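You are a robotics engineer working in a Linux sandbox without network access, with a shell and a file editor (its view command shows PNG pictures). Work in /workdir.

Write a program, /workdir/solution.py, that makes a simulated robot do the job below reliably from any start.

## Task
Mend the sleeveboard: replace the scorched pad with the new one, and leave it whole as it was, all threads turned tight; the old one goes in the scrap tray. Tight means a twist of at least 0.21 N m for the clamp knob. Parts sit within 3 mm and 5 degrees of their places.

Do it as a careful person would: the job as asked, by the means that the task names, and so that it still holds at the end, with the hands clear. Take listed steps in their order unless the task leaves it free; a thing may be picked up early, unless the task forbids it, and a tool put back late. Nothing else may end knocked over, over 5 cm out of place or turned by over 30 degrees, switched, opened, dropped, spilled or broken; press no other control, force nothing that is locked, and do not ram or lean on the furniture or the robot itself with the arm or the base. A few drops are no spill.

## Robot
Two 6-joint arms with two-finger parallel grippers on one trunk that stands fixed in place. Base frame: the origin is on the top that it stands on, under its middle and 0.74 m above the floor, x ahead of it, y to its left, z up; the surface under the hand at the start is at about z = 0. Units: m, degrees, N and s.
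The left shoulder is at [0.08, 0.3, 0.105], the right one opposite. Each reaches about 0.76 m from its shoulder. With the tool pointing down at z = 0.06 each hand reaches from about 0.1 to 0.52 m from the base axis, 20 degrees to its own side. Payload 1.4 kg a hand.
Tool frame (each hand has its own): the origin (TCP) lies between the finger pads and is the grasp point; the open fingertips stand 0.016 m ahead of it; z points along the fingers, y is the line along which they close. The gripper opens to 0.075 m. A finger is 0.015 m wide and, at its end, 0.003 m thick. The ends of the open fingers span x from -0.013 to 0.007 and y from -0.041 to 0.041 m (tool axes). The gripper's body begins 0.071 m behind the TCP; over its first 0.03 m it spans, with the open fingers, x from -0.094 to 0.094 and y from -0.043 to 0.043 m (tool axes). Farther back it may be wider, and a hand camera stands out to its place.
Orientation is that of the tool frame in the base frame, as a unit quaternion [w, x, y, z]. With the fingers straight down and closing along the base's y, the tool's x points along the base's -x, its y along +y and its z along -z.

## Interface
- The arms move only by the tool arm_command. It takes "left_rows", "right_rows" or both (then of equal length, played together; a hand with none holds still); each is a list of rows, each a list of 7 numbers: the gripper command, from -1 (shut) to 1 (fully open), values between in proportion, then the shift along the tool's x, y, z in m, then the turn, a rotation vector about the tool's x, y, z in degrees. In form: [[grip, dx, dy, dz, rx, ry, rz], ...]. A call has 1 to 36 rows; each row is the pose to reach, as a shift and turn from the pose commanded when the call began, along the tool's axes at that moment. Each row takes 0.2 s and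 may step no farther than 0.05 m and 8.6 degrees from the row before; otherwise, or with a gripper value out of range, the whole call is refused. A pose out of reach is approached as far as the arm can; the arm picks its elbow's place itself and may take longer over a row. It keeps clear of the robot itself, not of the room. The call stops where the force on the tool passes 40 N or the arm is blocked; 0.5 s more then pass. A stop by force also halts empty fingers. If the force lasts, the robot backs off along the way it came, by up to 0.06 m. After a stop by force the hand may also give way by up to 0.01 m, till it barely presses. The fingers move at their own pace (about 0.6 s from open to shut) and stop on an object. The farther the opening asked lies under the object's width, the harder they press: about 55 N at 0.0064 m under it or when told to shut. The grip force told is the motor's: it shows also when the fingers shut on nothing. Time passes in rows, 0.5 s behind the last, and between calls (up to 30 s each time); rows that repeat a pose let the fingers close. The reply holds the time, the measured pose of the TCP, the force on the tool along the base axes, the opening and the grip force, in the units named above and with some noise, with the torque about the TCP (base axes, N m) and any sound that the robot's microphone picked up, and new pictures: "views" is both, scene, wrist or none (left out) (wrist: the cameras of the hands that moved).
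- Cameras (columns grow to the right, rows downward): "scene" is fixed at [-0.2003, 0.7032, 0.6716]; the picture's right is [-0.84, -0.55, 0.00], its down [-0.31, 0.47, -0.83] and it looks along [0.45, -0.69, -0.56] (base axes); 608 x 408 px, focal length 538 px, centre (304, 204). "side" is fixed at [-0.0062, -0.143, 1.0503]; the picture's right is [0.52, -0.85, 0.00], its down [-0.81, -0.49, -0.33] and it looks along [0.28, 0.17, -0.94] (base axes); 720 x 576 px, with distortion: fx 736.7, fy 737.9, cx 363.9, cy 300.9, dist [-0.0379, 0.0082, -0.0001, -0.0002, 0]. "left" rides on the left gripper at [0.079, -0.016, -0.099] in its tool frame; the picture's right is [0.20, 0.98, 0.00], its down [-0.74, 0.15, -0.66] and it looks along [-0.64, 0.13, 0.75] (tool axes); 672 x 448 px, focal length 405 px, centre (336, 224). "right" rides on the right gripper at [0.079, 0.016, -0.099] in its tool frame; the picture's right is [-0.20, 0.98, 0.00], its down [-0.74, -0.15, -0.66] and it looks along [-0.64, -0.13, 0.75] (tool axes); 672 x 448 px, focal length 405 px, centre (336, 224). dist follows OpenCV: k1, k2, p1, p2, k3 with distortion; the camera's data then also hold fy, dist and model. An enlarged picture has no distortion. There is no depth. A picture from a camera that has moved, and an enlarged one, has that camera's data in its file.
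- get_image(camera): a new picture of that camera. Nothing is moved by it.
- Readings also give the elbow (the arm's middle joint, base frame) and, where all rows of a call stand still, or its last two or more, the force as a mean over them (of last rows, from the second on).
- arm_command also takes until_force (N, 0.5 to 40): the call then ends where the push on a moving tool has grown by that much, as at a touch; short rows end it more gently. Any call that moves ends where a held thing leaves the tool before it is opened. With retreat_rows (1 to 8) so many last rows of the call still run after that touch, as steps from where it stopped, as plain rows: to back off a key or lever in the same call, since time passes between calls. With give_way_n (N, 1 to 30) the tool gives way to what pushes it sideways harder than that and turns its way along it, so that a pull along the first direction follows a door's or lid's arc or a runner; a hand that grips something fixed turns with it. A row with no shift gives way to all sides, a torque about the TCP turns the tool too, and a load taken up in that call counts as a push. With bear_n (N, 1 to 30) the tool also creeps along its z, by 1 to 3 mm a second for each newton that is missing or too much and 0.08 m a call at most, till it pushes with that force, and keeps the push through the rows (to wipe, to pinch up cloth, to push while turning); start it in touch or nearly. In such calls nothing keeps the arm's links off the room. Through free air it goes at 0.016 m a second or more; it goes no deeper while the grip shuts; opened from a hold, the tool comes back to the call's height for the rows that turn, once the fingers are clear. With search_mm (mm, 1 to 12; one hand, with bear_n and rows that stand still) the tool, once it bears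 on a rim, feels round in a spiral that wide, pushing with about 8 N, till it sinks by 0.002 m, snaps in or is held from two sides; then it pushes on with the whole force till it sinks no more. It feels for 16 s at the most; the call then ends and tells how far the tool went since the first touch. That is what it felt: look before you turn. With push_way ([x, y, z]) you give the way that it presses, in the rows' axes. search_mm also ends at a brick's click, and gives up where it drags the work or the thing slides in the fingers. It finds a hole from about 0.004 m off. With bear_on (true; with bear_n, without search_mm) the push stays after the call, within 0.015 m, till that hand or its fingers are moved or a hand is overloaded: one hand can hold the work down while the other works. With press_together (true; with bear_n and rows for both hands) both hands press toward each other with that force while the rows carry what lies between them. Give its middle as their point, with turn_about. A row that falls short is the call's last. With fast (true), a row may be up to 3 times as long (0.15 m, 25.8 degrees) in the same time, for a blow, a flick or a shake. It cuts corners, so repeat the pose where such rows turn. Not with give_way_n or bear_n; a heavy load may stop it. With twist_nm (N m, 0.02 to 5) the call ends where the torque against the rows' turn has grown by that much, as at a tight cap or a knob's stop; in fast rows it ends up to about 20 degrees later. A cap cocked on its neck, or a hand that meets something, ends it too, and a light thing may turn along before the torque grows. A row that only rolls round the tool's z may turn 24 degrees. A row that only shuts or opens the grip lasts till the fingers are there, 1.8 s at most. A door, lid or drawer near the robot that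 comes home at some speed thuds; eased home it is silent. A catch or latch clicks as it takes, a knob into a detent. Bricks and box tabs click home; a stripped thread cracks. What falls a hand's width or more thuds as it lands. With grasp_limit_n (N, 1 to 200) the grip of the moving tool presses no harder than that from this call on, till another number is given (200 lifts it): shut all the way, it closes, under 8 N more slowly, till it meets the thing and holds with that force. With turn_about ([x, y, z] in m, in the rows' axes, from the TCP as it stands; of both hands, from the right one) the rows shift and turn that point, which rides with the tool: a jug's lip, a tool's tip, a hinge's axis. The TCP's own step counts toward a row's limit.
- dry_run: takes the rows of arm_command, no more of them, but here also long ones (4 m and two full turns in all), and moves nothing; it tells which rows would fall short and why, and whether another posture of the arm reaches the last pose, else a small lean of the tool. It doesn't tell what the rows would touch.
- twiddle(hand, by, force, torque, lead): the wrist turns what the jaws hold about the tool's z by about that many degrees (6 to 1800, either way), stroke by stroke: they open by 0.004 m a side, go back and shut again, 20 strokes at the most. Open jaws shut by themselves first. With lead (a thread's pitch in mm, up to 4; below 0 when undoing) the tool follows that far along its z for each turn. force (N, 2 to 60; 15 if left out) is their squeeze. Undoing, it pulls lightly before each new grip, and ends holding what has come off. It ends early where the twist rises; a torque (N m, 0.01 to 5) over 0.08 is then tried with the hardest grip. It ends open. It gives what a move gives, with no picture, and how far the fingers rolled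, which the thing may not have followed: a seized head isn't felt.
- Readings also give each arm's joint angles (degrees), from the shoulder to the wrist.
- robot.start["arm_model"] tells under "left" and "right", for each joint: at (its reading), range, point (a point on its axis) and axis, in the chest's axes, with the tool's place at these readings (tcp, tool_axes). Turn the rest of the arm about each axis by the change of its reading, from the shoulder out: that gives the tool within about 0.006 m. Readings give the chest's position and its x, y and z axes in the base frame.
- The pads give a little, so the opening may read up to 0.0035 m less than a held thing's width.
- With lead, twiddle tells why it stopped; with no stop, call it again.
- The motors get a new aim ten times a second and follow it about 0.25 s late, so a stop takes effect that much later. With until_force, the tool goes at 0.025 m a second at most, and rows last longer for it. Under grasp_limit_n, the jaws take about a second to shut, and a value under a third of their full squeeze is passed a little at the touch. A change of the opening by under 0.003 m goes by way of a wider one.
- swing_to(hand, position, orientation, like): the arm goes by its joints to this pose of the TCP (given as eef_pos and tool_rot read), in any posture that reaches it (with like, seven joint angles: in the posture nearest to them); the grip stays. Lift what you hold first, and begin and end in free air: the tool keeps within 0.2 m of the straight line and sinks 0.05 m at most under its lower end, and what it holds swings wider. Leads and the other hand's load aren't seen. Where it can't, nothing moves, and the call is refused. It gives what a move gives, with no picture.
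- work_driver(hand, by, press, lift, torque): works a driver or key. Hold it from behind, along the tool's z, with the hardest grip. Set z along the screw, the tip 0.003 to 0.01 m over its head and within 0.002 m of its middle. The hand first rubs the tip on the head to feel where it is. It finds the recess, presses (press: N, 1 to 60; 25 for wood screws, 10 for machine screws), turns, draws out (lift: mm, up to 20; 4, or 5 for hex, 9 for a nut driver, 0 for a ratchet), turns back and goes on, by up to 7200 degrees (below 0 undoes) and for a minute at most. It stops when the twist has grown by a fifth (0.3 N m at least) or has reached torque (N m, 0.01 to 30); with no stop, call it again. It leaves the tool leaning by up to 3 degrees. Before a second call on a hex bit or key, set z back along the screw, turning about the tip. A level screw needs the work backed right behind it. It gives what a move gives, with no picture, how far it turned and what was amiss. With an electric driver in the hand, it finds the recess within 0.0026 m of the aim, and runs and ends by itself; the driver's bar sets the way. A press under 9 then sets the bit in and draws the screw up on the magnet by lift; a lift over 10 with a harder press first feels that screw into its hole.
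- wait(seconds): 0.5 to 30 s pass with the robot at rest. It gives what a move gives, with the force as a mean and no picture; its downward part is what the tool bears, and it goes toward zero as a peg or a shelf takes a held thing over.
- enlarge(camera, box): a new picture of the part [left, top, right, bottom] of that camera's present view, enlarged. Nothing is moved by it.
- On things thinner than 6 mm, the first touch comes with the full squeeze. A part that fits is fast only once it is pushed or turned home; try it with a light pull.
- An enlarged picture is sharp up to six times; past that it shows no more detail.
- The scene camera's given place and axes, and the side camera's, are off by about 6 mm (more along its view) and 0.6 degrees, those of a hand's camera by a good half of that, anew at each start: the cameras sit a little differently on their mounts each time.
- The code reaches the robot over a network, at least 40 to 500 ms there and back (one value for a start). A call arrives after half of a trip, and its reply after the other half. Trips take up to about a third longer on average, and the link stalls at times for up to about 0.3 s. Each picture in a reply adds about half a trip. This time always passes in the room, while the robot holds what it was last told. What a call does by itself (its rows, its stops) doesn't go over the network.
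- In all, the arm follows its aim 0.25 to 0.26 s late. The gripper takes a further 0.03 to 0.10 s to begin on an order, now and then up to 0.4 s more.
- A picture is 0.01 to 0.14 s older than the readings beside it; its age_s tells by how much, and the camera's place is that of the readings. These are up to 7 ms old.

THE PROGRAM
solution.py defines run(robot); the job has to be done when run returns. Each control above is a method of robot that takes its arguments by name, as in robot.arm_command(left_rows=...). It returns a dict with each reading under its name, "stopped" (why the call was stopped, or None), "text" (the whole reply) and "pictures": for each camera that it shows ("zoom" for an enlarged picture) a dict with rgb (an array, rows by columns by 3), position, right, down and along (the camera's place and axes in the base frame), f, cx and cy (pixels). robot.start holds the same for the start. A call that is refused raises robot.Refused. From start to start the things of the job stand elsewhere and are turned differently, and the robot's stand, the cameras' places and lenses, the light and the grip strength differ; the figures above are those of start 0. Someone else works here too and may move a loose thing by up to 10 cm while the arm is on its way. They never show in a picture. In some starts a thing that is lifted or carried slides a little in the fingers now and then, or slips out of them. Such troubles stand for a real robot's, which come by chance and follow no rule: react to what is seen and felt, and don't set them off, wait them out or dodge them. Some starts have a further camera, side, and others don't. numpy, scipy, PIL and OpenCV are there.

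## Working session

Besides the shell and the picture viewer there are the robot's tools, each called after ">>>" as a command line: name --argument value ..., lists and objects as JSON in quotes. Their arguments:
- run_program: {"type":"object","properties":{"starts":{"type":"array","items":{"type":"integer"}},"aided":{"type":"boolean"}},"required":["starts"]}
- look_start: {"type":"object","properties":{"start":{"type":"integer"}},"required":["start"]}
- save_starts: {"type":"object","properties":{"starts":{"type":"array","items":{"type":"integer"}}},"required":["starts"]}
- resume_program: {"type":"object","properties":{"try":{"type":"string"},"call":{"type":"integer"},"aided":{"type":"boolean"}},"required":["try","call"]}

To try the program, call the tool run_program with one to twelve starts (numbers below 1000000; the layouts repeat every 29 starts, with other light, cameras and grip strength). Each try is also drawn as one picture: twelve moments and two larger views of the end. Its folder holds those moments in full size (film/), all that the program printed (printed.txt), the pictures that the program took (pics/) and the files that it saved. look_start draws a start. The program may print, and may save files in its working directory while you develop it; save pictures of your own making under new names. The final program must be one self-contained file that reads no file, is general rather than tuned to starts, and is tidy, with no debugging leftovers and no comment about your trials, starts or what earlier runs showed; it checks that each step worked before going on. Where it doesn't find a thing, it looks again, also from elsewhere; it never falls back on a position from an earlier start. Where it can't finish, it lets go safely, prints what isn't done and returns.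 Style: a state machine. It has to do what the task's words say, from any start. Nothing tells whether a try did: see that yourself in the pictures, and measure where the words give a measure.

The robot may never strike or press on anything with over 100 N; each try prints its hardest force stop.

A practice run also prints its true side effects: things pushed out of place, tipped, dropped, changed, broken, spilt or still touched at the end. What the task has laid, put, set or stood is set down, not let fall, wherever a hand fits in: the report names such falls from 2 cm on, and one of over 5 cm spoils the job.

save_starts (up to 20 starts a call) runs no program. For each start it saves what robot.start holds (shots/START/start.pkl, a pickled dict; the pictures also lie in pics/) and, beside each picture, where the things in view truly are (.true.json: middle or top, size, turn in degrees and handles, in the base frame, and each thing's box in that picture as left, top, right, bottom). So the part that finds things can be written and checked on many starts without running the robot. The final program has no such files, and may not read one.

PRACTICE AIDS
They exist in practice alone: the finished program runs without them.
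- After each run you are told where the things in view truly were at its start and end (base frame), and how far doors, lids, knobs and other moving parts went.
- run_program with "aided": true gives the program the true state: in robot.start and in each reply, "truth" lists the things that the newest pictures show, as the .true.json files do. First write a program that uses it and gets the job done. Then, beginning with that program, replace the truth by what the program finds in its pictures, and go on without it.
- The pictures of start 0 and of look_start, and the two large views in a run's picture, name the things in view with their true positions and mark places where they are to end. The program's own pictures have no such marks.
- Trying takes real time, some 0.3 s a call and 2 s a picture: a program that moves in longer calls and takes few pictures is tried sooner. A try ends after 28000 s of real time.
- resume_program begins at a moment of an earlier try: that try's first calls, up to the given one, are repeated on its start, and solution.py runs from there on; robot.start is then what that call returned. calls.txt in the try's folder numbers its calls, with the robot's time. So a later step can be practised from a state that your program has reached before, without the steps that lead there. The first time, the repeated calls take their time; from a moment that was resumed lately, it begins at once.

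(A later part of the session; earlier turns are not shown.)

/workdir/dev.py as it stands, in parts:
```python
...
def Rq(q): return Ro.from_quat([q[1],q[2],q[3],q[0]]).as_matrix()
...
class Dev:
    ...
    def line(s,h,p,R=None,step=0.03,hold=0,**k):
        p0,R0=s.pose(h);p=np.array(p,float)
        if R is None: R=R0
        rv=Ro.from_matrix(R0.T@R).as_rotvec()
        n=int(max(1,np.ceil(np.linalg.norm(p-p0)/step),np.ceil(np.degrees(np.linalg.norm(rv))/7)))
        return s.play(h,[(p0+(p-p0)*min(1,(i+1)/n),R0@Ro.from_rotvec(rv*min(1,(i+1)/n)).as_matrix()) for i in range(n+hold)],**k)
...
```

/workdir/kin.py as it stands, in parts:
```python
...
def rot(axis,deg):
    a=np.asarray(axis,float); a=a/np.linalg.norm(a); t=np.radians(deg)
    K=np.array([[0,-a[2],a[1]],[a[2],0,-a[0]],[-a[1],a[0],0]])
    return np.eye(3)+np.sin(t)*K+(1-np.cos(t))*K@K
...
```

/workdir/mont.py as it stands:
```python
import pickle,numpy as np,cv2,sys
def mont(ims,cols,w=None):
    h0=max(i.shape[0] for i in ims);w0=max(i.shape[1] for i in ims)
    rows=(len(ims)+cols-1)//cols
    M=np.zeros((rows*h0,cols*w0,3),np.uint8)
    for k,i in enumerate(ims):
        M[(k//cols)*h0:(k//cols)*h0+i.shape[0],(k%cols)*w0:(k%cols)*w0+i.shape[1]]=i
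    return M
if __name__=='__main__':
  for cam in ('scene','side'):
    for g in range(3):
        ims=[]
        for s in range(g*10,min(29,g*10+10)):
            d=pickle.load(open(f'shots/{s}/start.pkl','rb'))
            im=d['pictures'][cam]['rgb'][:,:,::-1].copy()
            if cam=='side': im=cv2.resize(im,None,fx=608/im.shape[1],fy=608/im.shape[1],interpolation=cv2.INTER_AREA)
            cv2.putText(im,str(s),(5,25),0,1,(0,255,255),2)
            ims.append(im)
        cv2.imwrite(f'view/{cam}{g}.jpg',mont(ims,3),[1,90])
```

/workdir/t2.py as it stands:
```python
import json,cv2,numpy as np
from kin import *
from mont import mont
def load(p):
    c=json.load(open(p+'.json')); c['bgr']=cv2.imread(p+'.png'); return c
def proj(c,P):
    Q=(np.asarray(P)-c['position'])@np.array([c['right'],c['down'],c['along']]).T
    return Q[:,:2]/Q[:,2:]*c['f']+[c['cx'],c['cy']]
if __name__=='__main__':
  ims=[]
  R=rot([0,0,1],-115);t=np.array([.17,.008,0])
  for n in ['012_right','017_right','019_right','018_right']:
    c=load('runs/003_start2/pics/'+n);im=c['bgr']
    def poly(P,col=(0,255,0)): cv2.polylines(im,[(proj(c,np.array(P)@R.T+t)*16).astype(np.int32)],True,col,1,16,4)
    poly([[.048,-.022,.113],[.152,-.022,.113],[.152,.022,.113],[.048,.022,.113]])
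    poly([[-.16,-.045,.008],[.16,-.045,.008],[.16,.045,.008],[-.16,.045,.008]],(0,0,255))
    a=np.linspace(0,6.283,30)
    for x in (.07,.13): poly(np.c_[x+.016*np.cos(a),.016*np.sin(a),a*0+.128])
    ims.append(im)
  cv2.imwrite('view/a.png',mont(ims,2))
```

View /workdir/view/a.jpg

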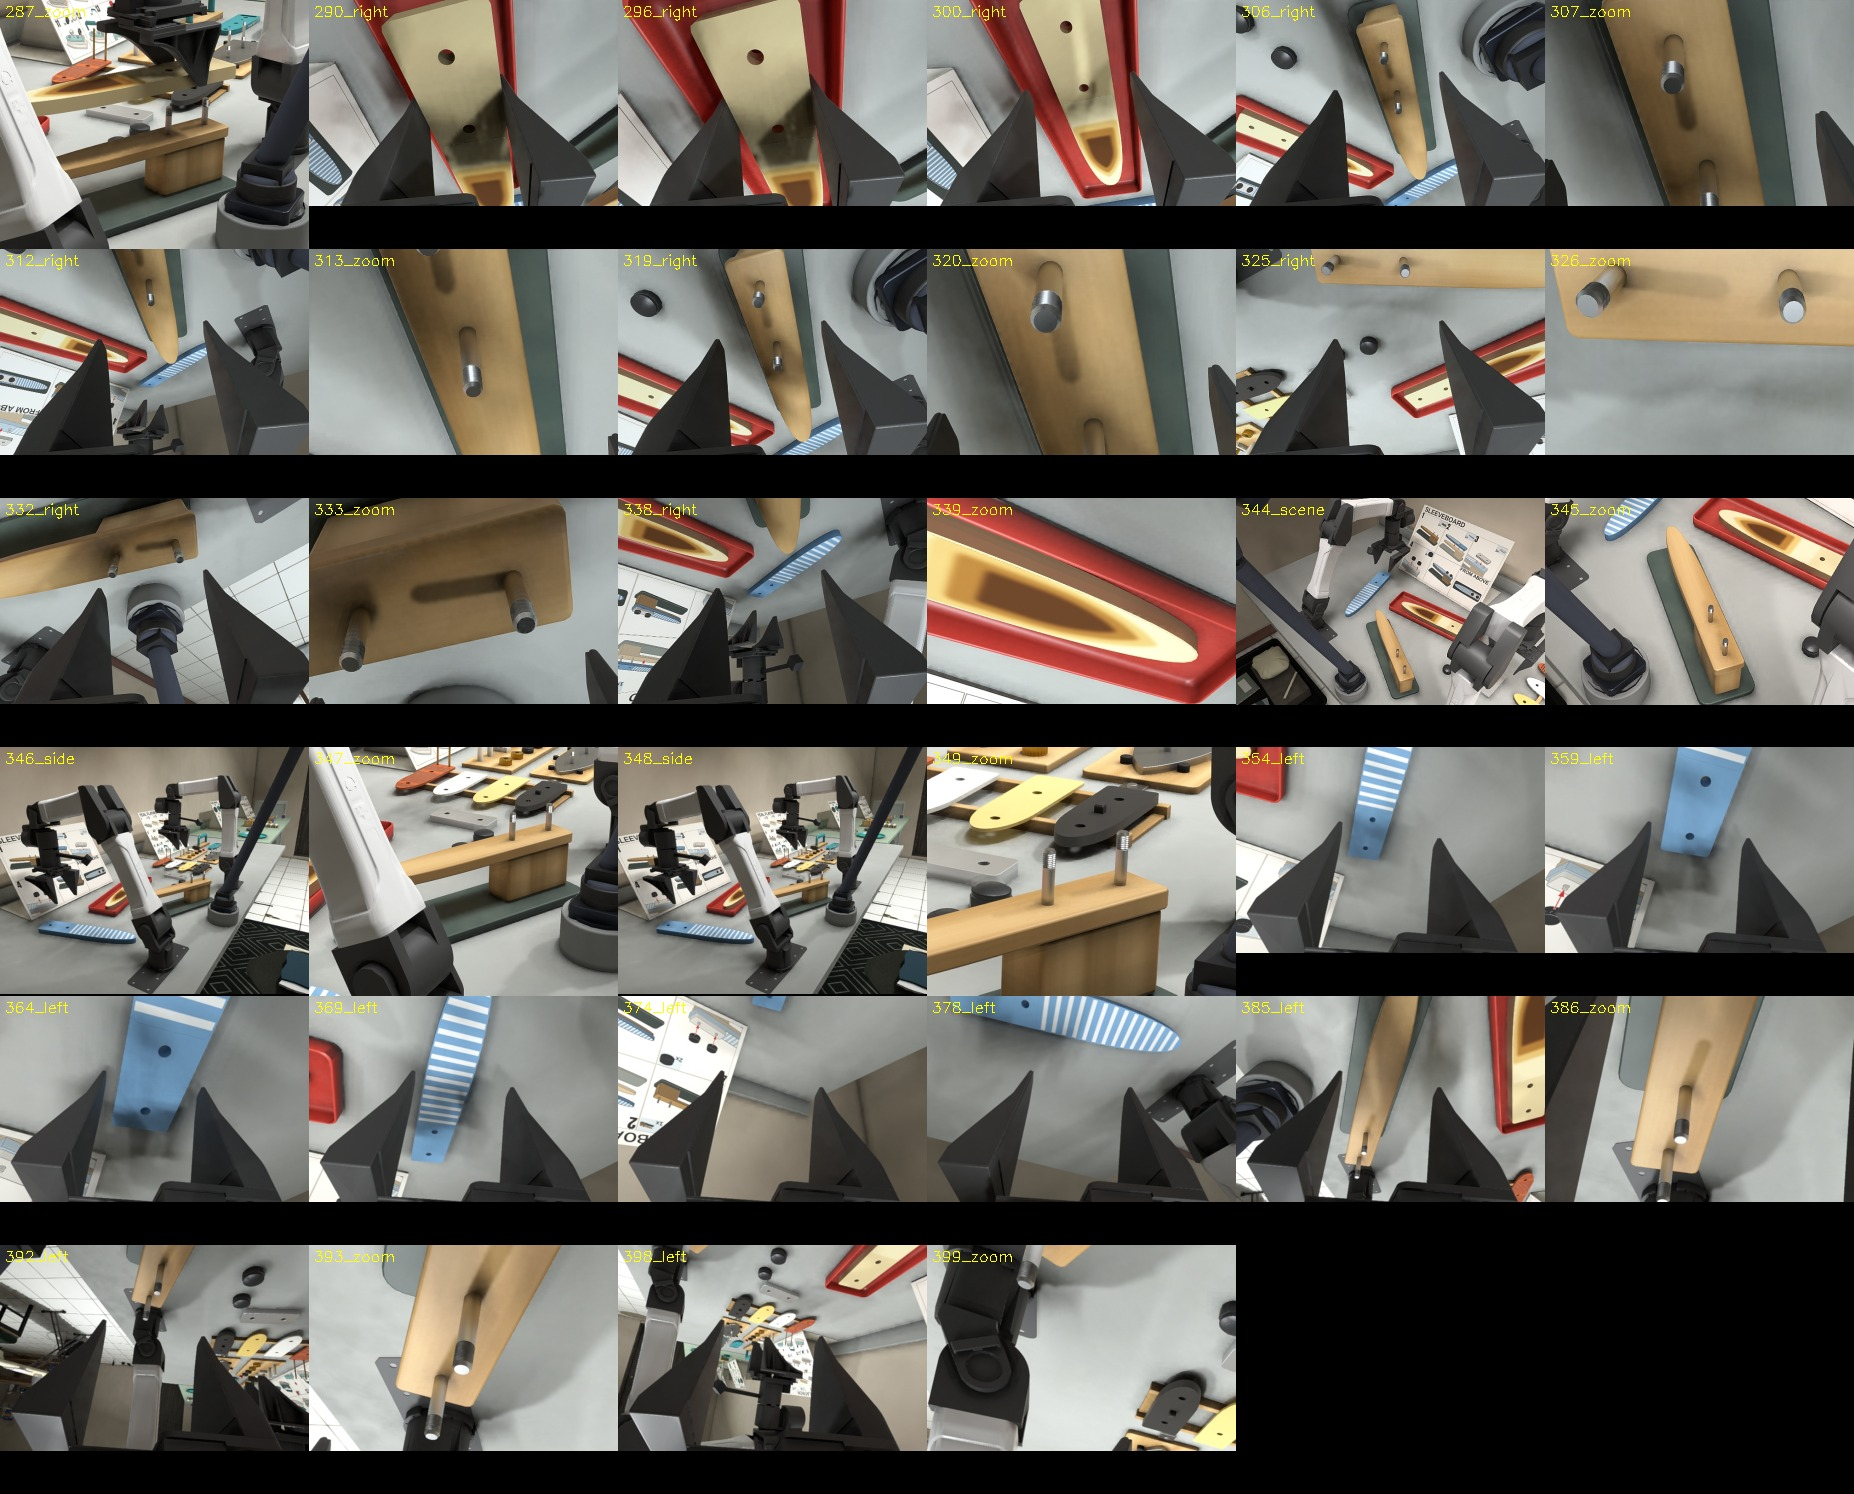

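```bash
cd /workdir
cat > t3.py <<'E'
from t2 import *
def rect(c,cen,yaw,z,xr,yr,s):
    X,Y=np.meshgrid(np.arange(xr[0],xr[1],1/s),np.arange(yr[1],yr[0],-1/s))
    P=np.c_[X.ravel()/1000,Y.ravel()/1000,np.zeros(X.size)]@rot([0,0,1],yaw).T+[cen[0],cen[1],z]
    uv=proj(c,P).astype(np.float32).reshape(*X.shape,2)
    im=cv2.remap(c['bgr'],uv[...,0]-.5,uv[...,1]-.5,cv2.INTER_CUBIC)
    for x in range(int(np.ceil(xr[0]/10)*10),xr[1],10):
        u=int((x-xr[0])*s); cv2.line(im,(u,0),(u,14 if x%50==0 else 6),(0,255,255),1)
        if x%50==0: cv2.putText(im,str(x),(u,26),0,.4,(0,255,255))
    for y in range(int(np.ceil(yr[0]/10)*10),yr[1],10):
        v=int((yr[1]-y)*s); cv2.line(im,(0,v),(14 if y==0 else 6,v),(0,255,255),1)
    return im
if __name__=='__main__':
  p='runs/008_start2/pics/'
  ims=[rect(load(p+'345_zoom'),[.17,.008],-115,.085,(-175,175),(-45,45),4),rect(load(p+'345_zoom'),[.17,.008],-115,.008,(-175,175),(-55,55),4)[:360],
     rect(load('shots/0/pics/000_side'),[.355,.261],-92,.016,(-175,175),(-45,45),4),rect(load(p+'300_right'),[.402,.002],-78,.02,(-175,175),(-45,45),4)]
  cv2.imwrite('view/a.jpg',mont(ims,1),[1,92])
  cv2.imwrite('view/b.jpg',mont([cv2.imread(f) for f in [p+'349_zoom.png',p+'320_zoom.png','runs/007_start2/pics/236_zoom.png','runs/007_start2/pics/286_zoom.png']],2),[1,92])
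E
python3 t3.py
```

```text
(no output)
```

View /workdir/view/a.jpg

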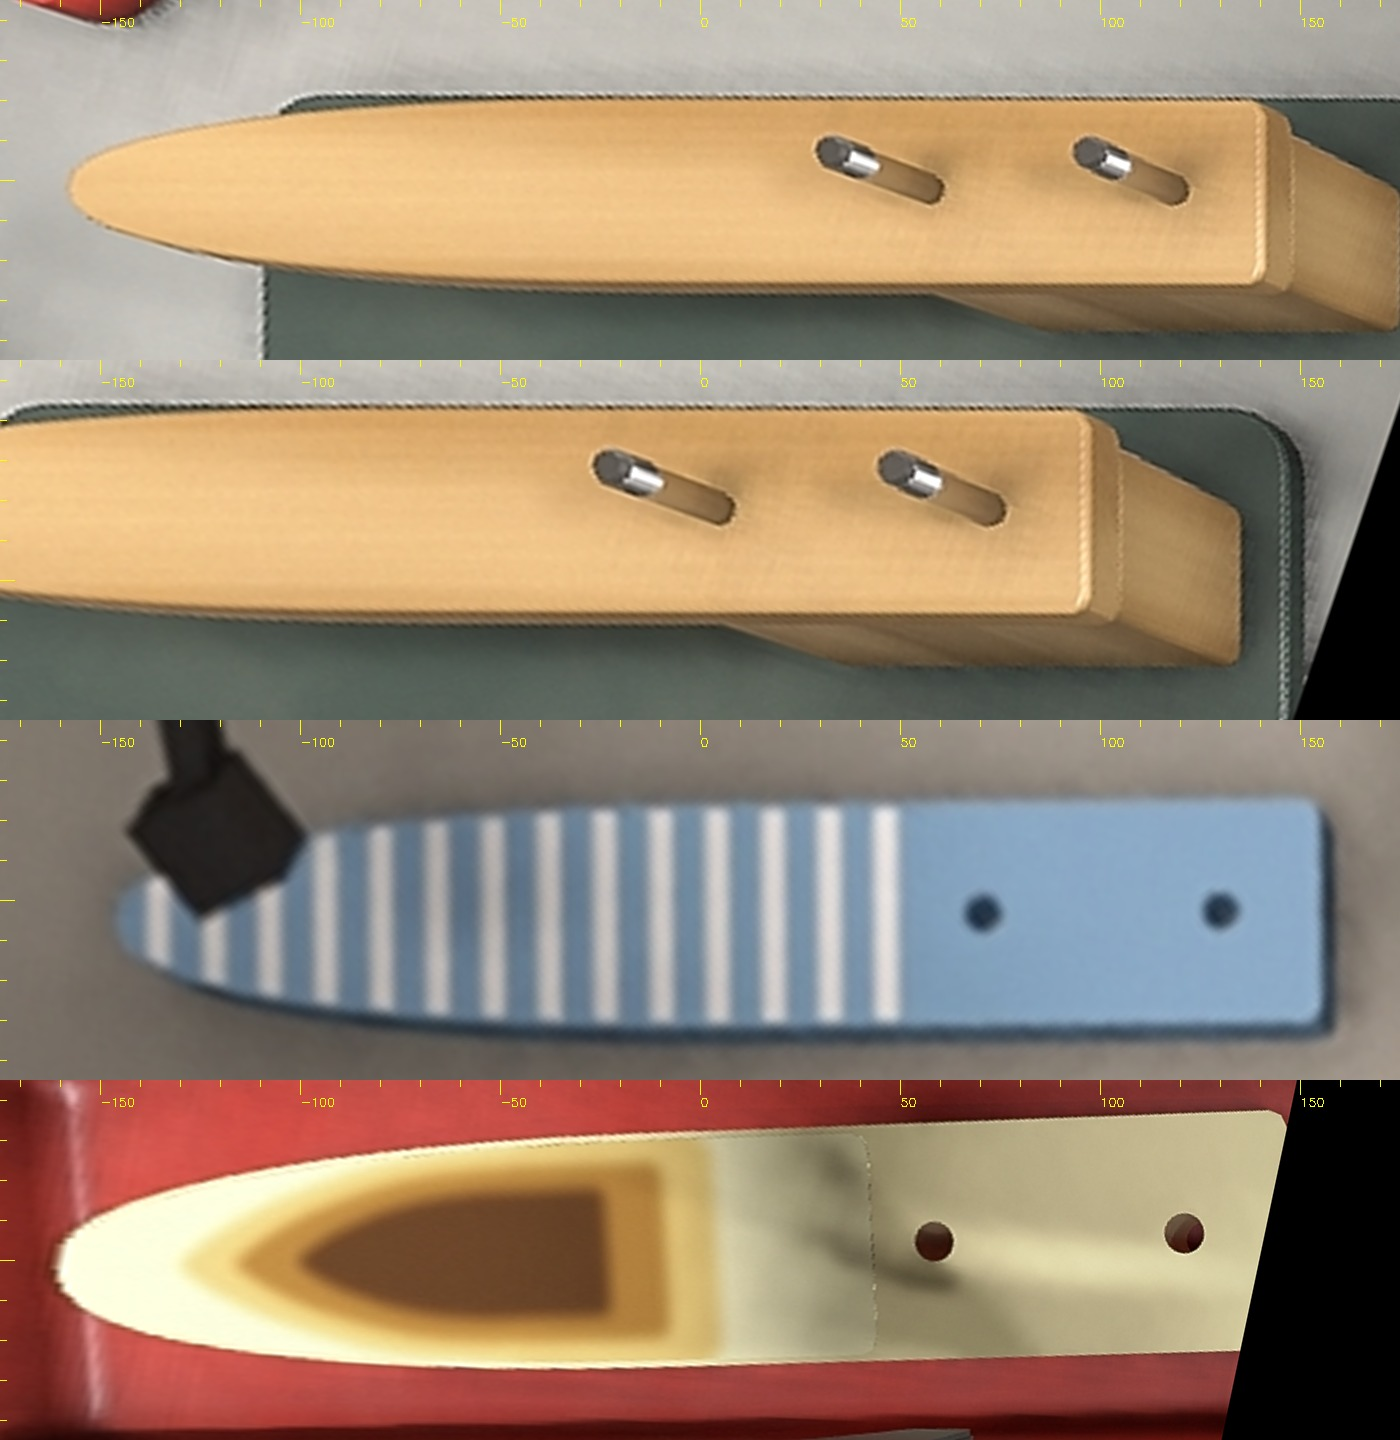

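View /workdir/view/b.jpg

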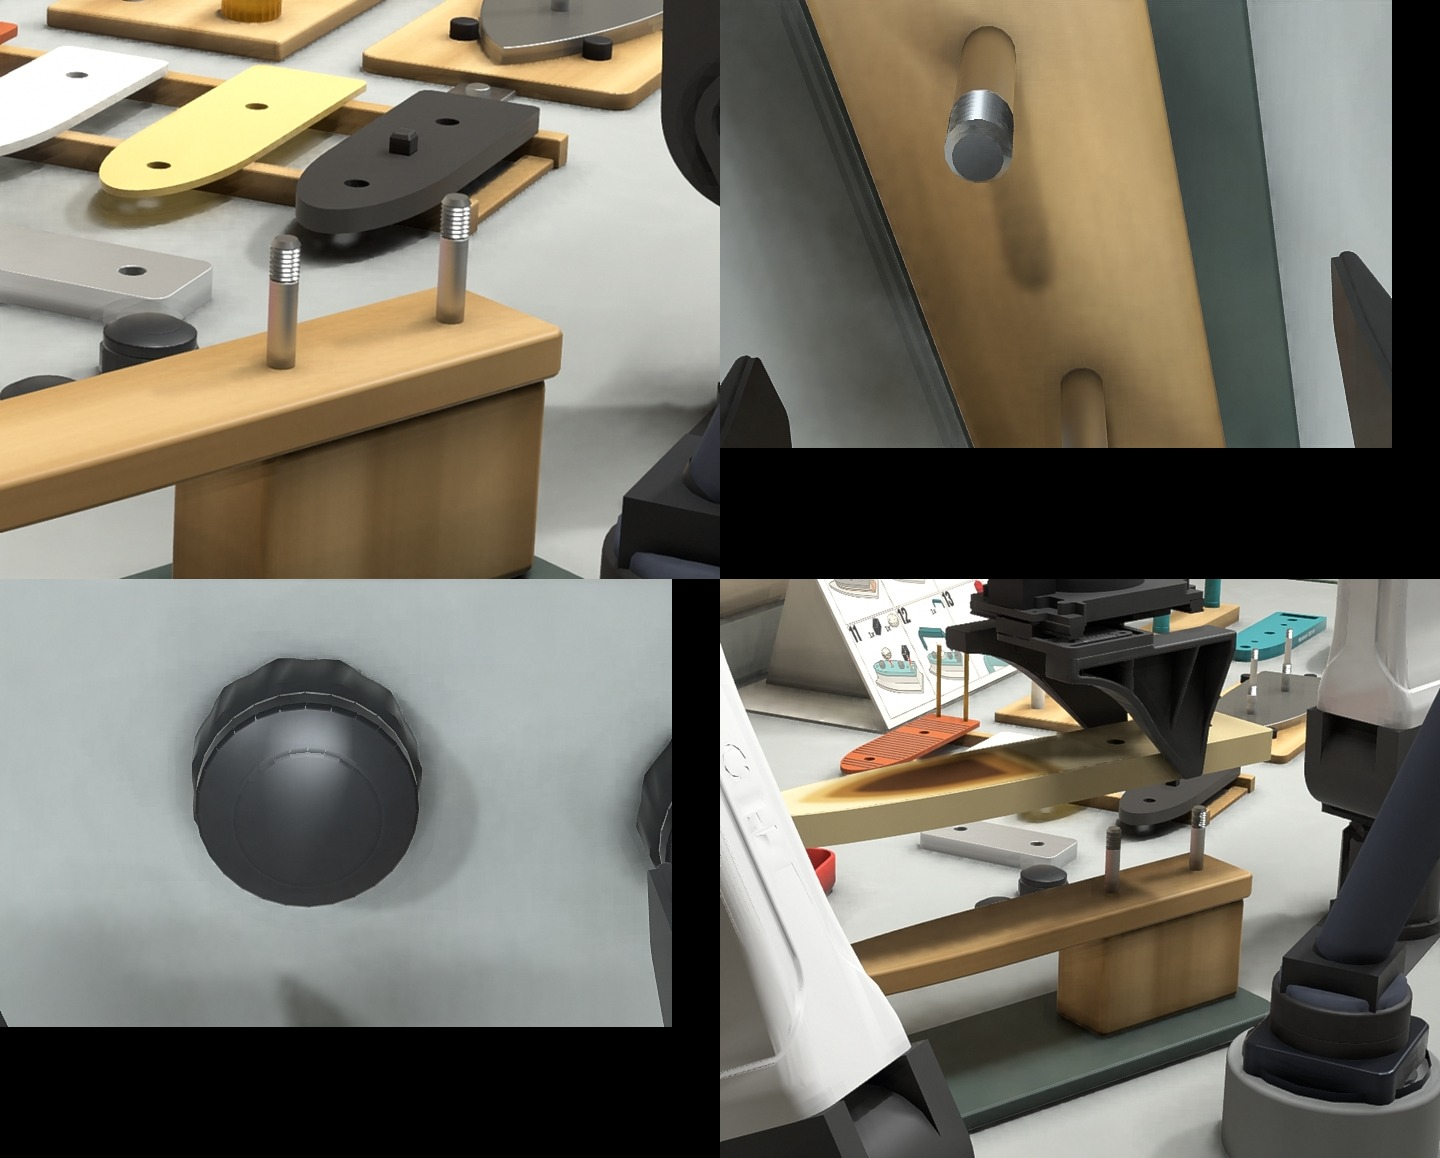

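```bash
cd /workdir
python3 - <<'E'
import pickle,cv2,numpy as np,json
from mont import mont
for s in range(29):
    d=pickle.load(open(f'shots/{s}/start.pkl','rb'))
    if s%4==0 or any('dist' in d['pictures'][c] for c in ('scene','left','right')): print(s,[(c,p['rgb'].shape[:2],p['f'],p['cx'],p.get('model')) for c,p in d['pictures'].items()])
ims=[]
for n in ['156_right','152_right']:
    im=cv2.imread(f'runs/007_start2/pics/{n}.png'); im=(255*(im/255.)**0.55).astype(np.uint8)[130:]
    im=cv2.resize(im,None,fx=2,fy=2,interpolation=cv2.INTER_CUBIC)
    for x in range(0,672,50): cv2.line(im,(x*2,0),(x*2,640),(0,200,255),1); cv2.putText(im,str(x),(x*2,12),0,.4,(0,0,255))
    for y in range(150,448,50): cv2.line(im,(0,(y-130)*2),(1344,(y-130)*2),(0,200,255),1); cv2.putText(im,str(y),(0,(y-130)*2),0,.4,(0,0,255))
    ims.append(im)
cv2.imwrite('view/a.jpg',mont(ims,1),[1,90])
E
```

```text
0 [('scene', (408, 608), 537.9, 304.0, None), ('right', (448, 672), 404.6, 336.0, None), ('left', (448, 672), 404.6, 336.0, None), ('side', (576, 720), 736.7, 363.9, 'radial')]
4 [('scene', (408, 608), 536.4, 304.0, None), ('right', (448, 672), 404.6, 336.0, None), ('left', (448, 672), 404.6, 336.0, None), ('side', (576, 720), 760.6, 363.9, 'radial')]
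8 [('scene', (408, 608), 560.5, 304.0, None), ('right', (448, 672), 404.6, 336.0, None), ('left', (448, 672), 404.6, 336.0, None), ('side', (576, 720), 544.8, 363.9, 'radial')]
12 [('scene', (408, 608), 560.5, 304.0, None), ('right', (448, 672), 404.6, 336.0, None), ('left', (448, 672), 404.6, 336.0, None), ('side', (576, 720), 609.8, 363.9, 'radial')]
16 [('scene', (408, 608), 560.5, 304.0, None), ('right', (448, 672), 404.6, 336.0, None), ('left', (448, 672), 404.6, 336.0, None), ('side', (576, 720), 741.7, 363.9, 'radial')]
20 [('scene', (408, 608), 560.5, 304.0, None), ('right', (448, 672), 404.6, 336.0, None), ('left', (448, 672), 404.6, 336.0, None), ('side', (576, 720), 760.6, 363.9, 'radial')]
24 [('scene', (408, 608), 560.5, 304.0, None), ('right', (448, 672), 404.6, 336.0, None), ('left', (448, 672), 404.6, 336.0, None), ('side', (576, 720), 760.6, 363.9, 'radial')]
28 [('scene', (408, 608), 410.9, 304.0, None), ('right', (448, 672), 404.6, 336.0, None), ('left', (448, 672), 404.6, 336.0, None), ('side', (576, 720), 760.6, 363.9, 'radial')]
```

View /workdir/view/a.jpg

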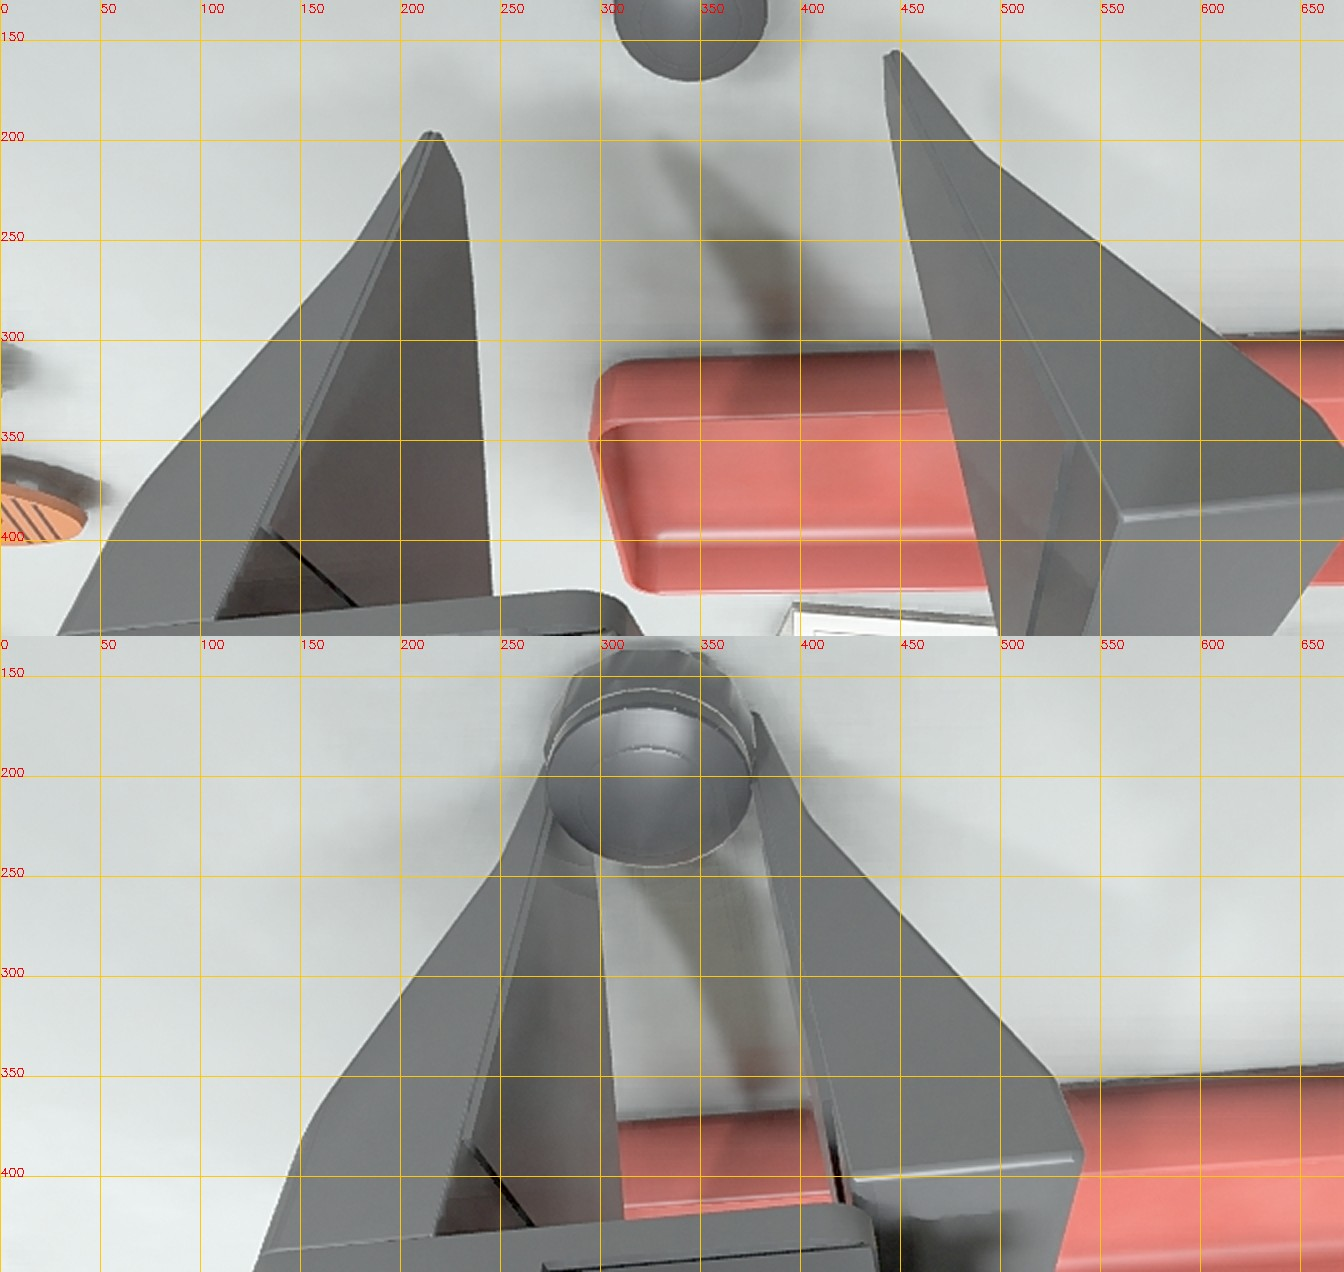

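```bash
cd /workdir; cat > t4.py <<'E'
import pickle,cv2,numpy as np
from dev import *
acc={'left':[], 'right':[]}
for s in range(29):
    d=pickle.load(open(f'shots/{s}/start.pkl','rb'))
    for h in acc:
        c=d['pictures'][h];p=np.array(d[h+'_eef_pos']);R=Rq(d[h+'_tool_rot'])
        if s<3: print(s,h,(R.T@(c['position']-p)).round(4),(R.T@c['right']).round(3),(R.T@c['down']).round(3),(R.T@c['along']).round(3),d[h+'_opening'])
        g=c['rgb'].mean(2); acc[h].append(g/np.percentile(g,70))
ims=[np.clip(np.mean(acc[h],0)*200,0,255).astype(np.uint8) for h in acc]
cv2.imwrite('view/a.jpg',np.hstack(ims))
# triangulate
c=dict(position=np.array([.079,.016,-.099]));d=pickle.load(open('shots/2/start.pkl','rb'));R=Rq(d['right_tool_rot']);cc=d['pictures']['right']
M=np.array([R.T@cc[k] for k in('right','down','along')]);o=R.T@(cc['position']-d['right_eef_pos'])
ray=lambda u,v:np.array([(u-336)/404.6,(v-224)/404.6,1])@M
def tri(a,b,sg):
    A=np.c_[ray(*a),-ray(*b)];rhs=np.array([0,sg*(.0748-.030)/2,0]);t=np.linalg.lstsq(A,rhs,rcond=None)[0]
    P=o+t[0]*ray(*a);print(a,(P*1000).round(1))
tri((447,155),(377,167),1);tri((492,206),(405,221),1);tri((657,335),(527,352),1);tri((561,389),(427,402),1)
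tri((175,254),(247,246),-1);tri((68,378),(158,367),-1);tri((135,394),(234,383),-1)
for uv,sg in [((441,157),1),((443,190),1),((499,448),1),((220,196),-1),((231,220),-1),((246,427),-1)]:
    r=ray(*uv);print(uv,((o+r*(sg*.0374-o[1])/r[1])*1000).round(1))
E
python3 t4.py
```

```text
0 left [ 0.0786 -0.0166 -0.0999] [ 0.204  0.979 -0.   ] [-0.738  0.153 -0.658] [-0.644  0.134  0.753] 0.0747
0 right [ 0.0789  0.0162 -0.0996] [-0.203  0.979 -0.003] [-0.738 -0.154 -0.657] [-0.644 -0.131  0.754] 0.0751
1 left [ 0.0788 -0.0161 -0.1001] [ 0.203  0.979 -0.001] [-0.738  0.152 -0.657] [-0.643  0.134  0.754] 0.0753
1 right [ 0.0792  0.0161 -0.0996] [-0.202  0.979 -0.003] [-0.738 -0.154 -0.657] [-0.644 -0.131  0.754] 0.075
2 left [ 0.0781 -0.0165 -0.0993] [ 0.202  0.979 -0.   ] [-0.739  0.152 -0.656] [-0.642  0.133  0.755] 0.0748
2 right [ 0.079   0.0169 -0.0997] [-0.204  0.979  0.002] [-0.739 -0.153 -0.657] [-0.643 -0.135  0.754] 0.0751
(447, 155) [ 5.4 37.4 11.7]
(492, 206) [  7.4  42.8 -18.1]
(657, 335) [  6.3  60.2 -58.1]
(561, 389) [  6.9  40.6 -66.4]
(175, 254) [  5.1 -47.4 -15.1]
(68, 378) [  6.  -61.  -53.1]
(135, 394) [  5.4 -42.4 -58.4]
(441, 157) [-2.4 37.4 22.9]
(443, 190) [-16.1  37.4  21.7]
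(499, 448) [-53.8  37.4 -53.8]
(220, 196) [  7.6 -37.4   7.4]
(231, 220) [ -2.6 -37.4   6.8]
(246, 427) [-43.4 -37.4 -46. ]
```

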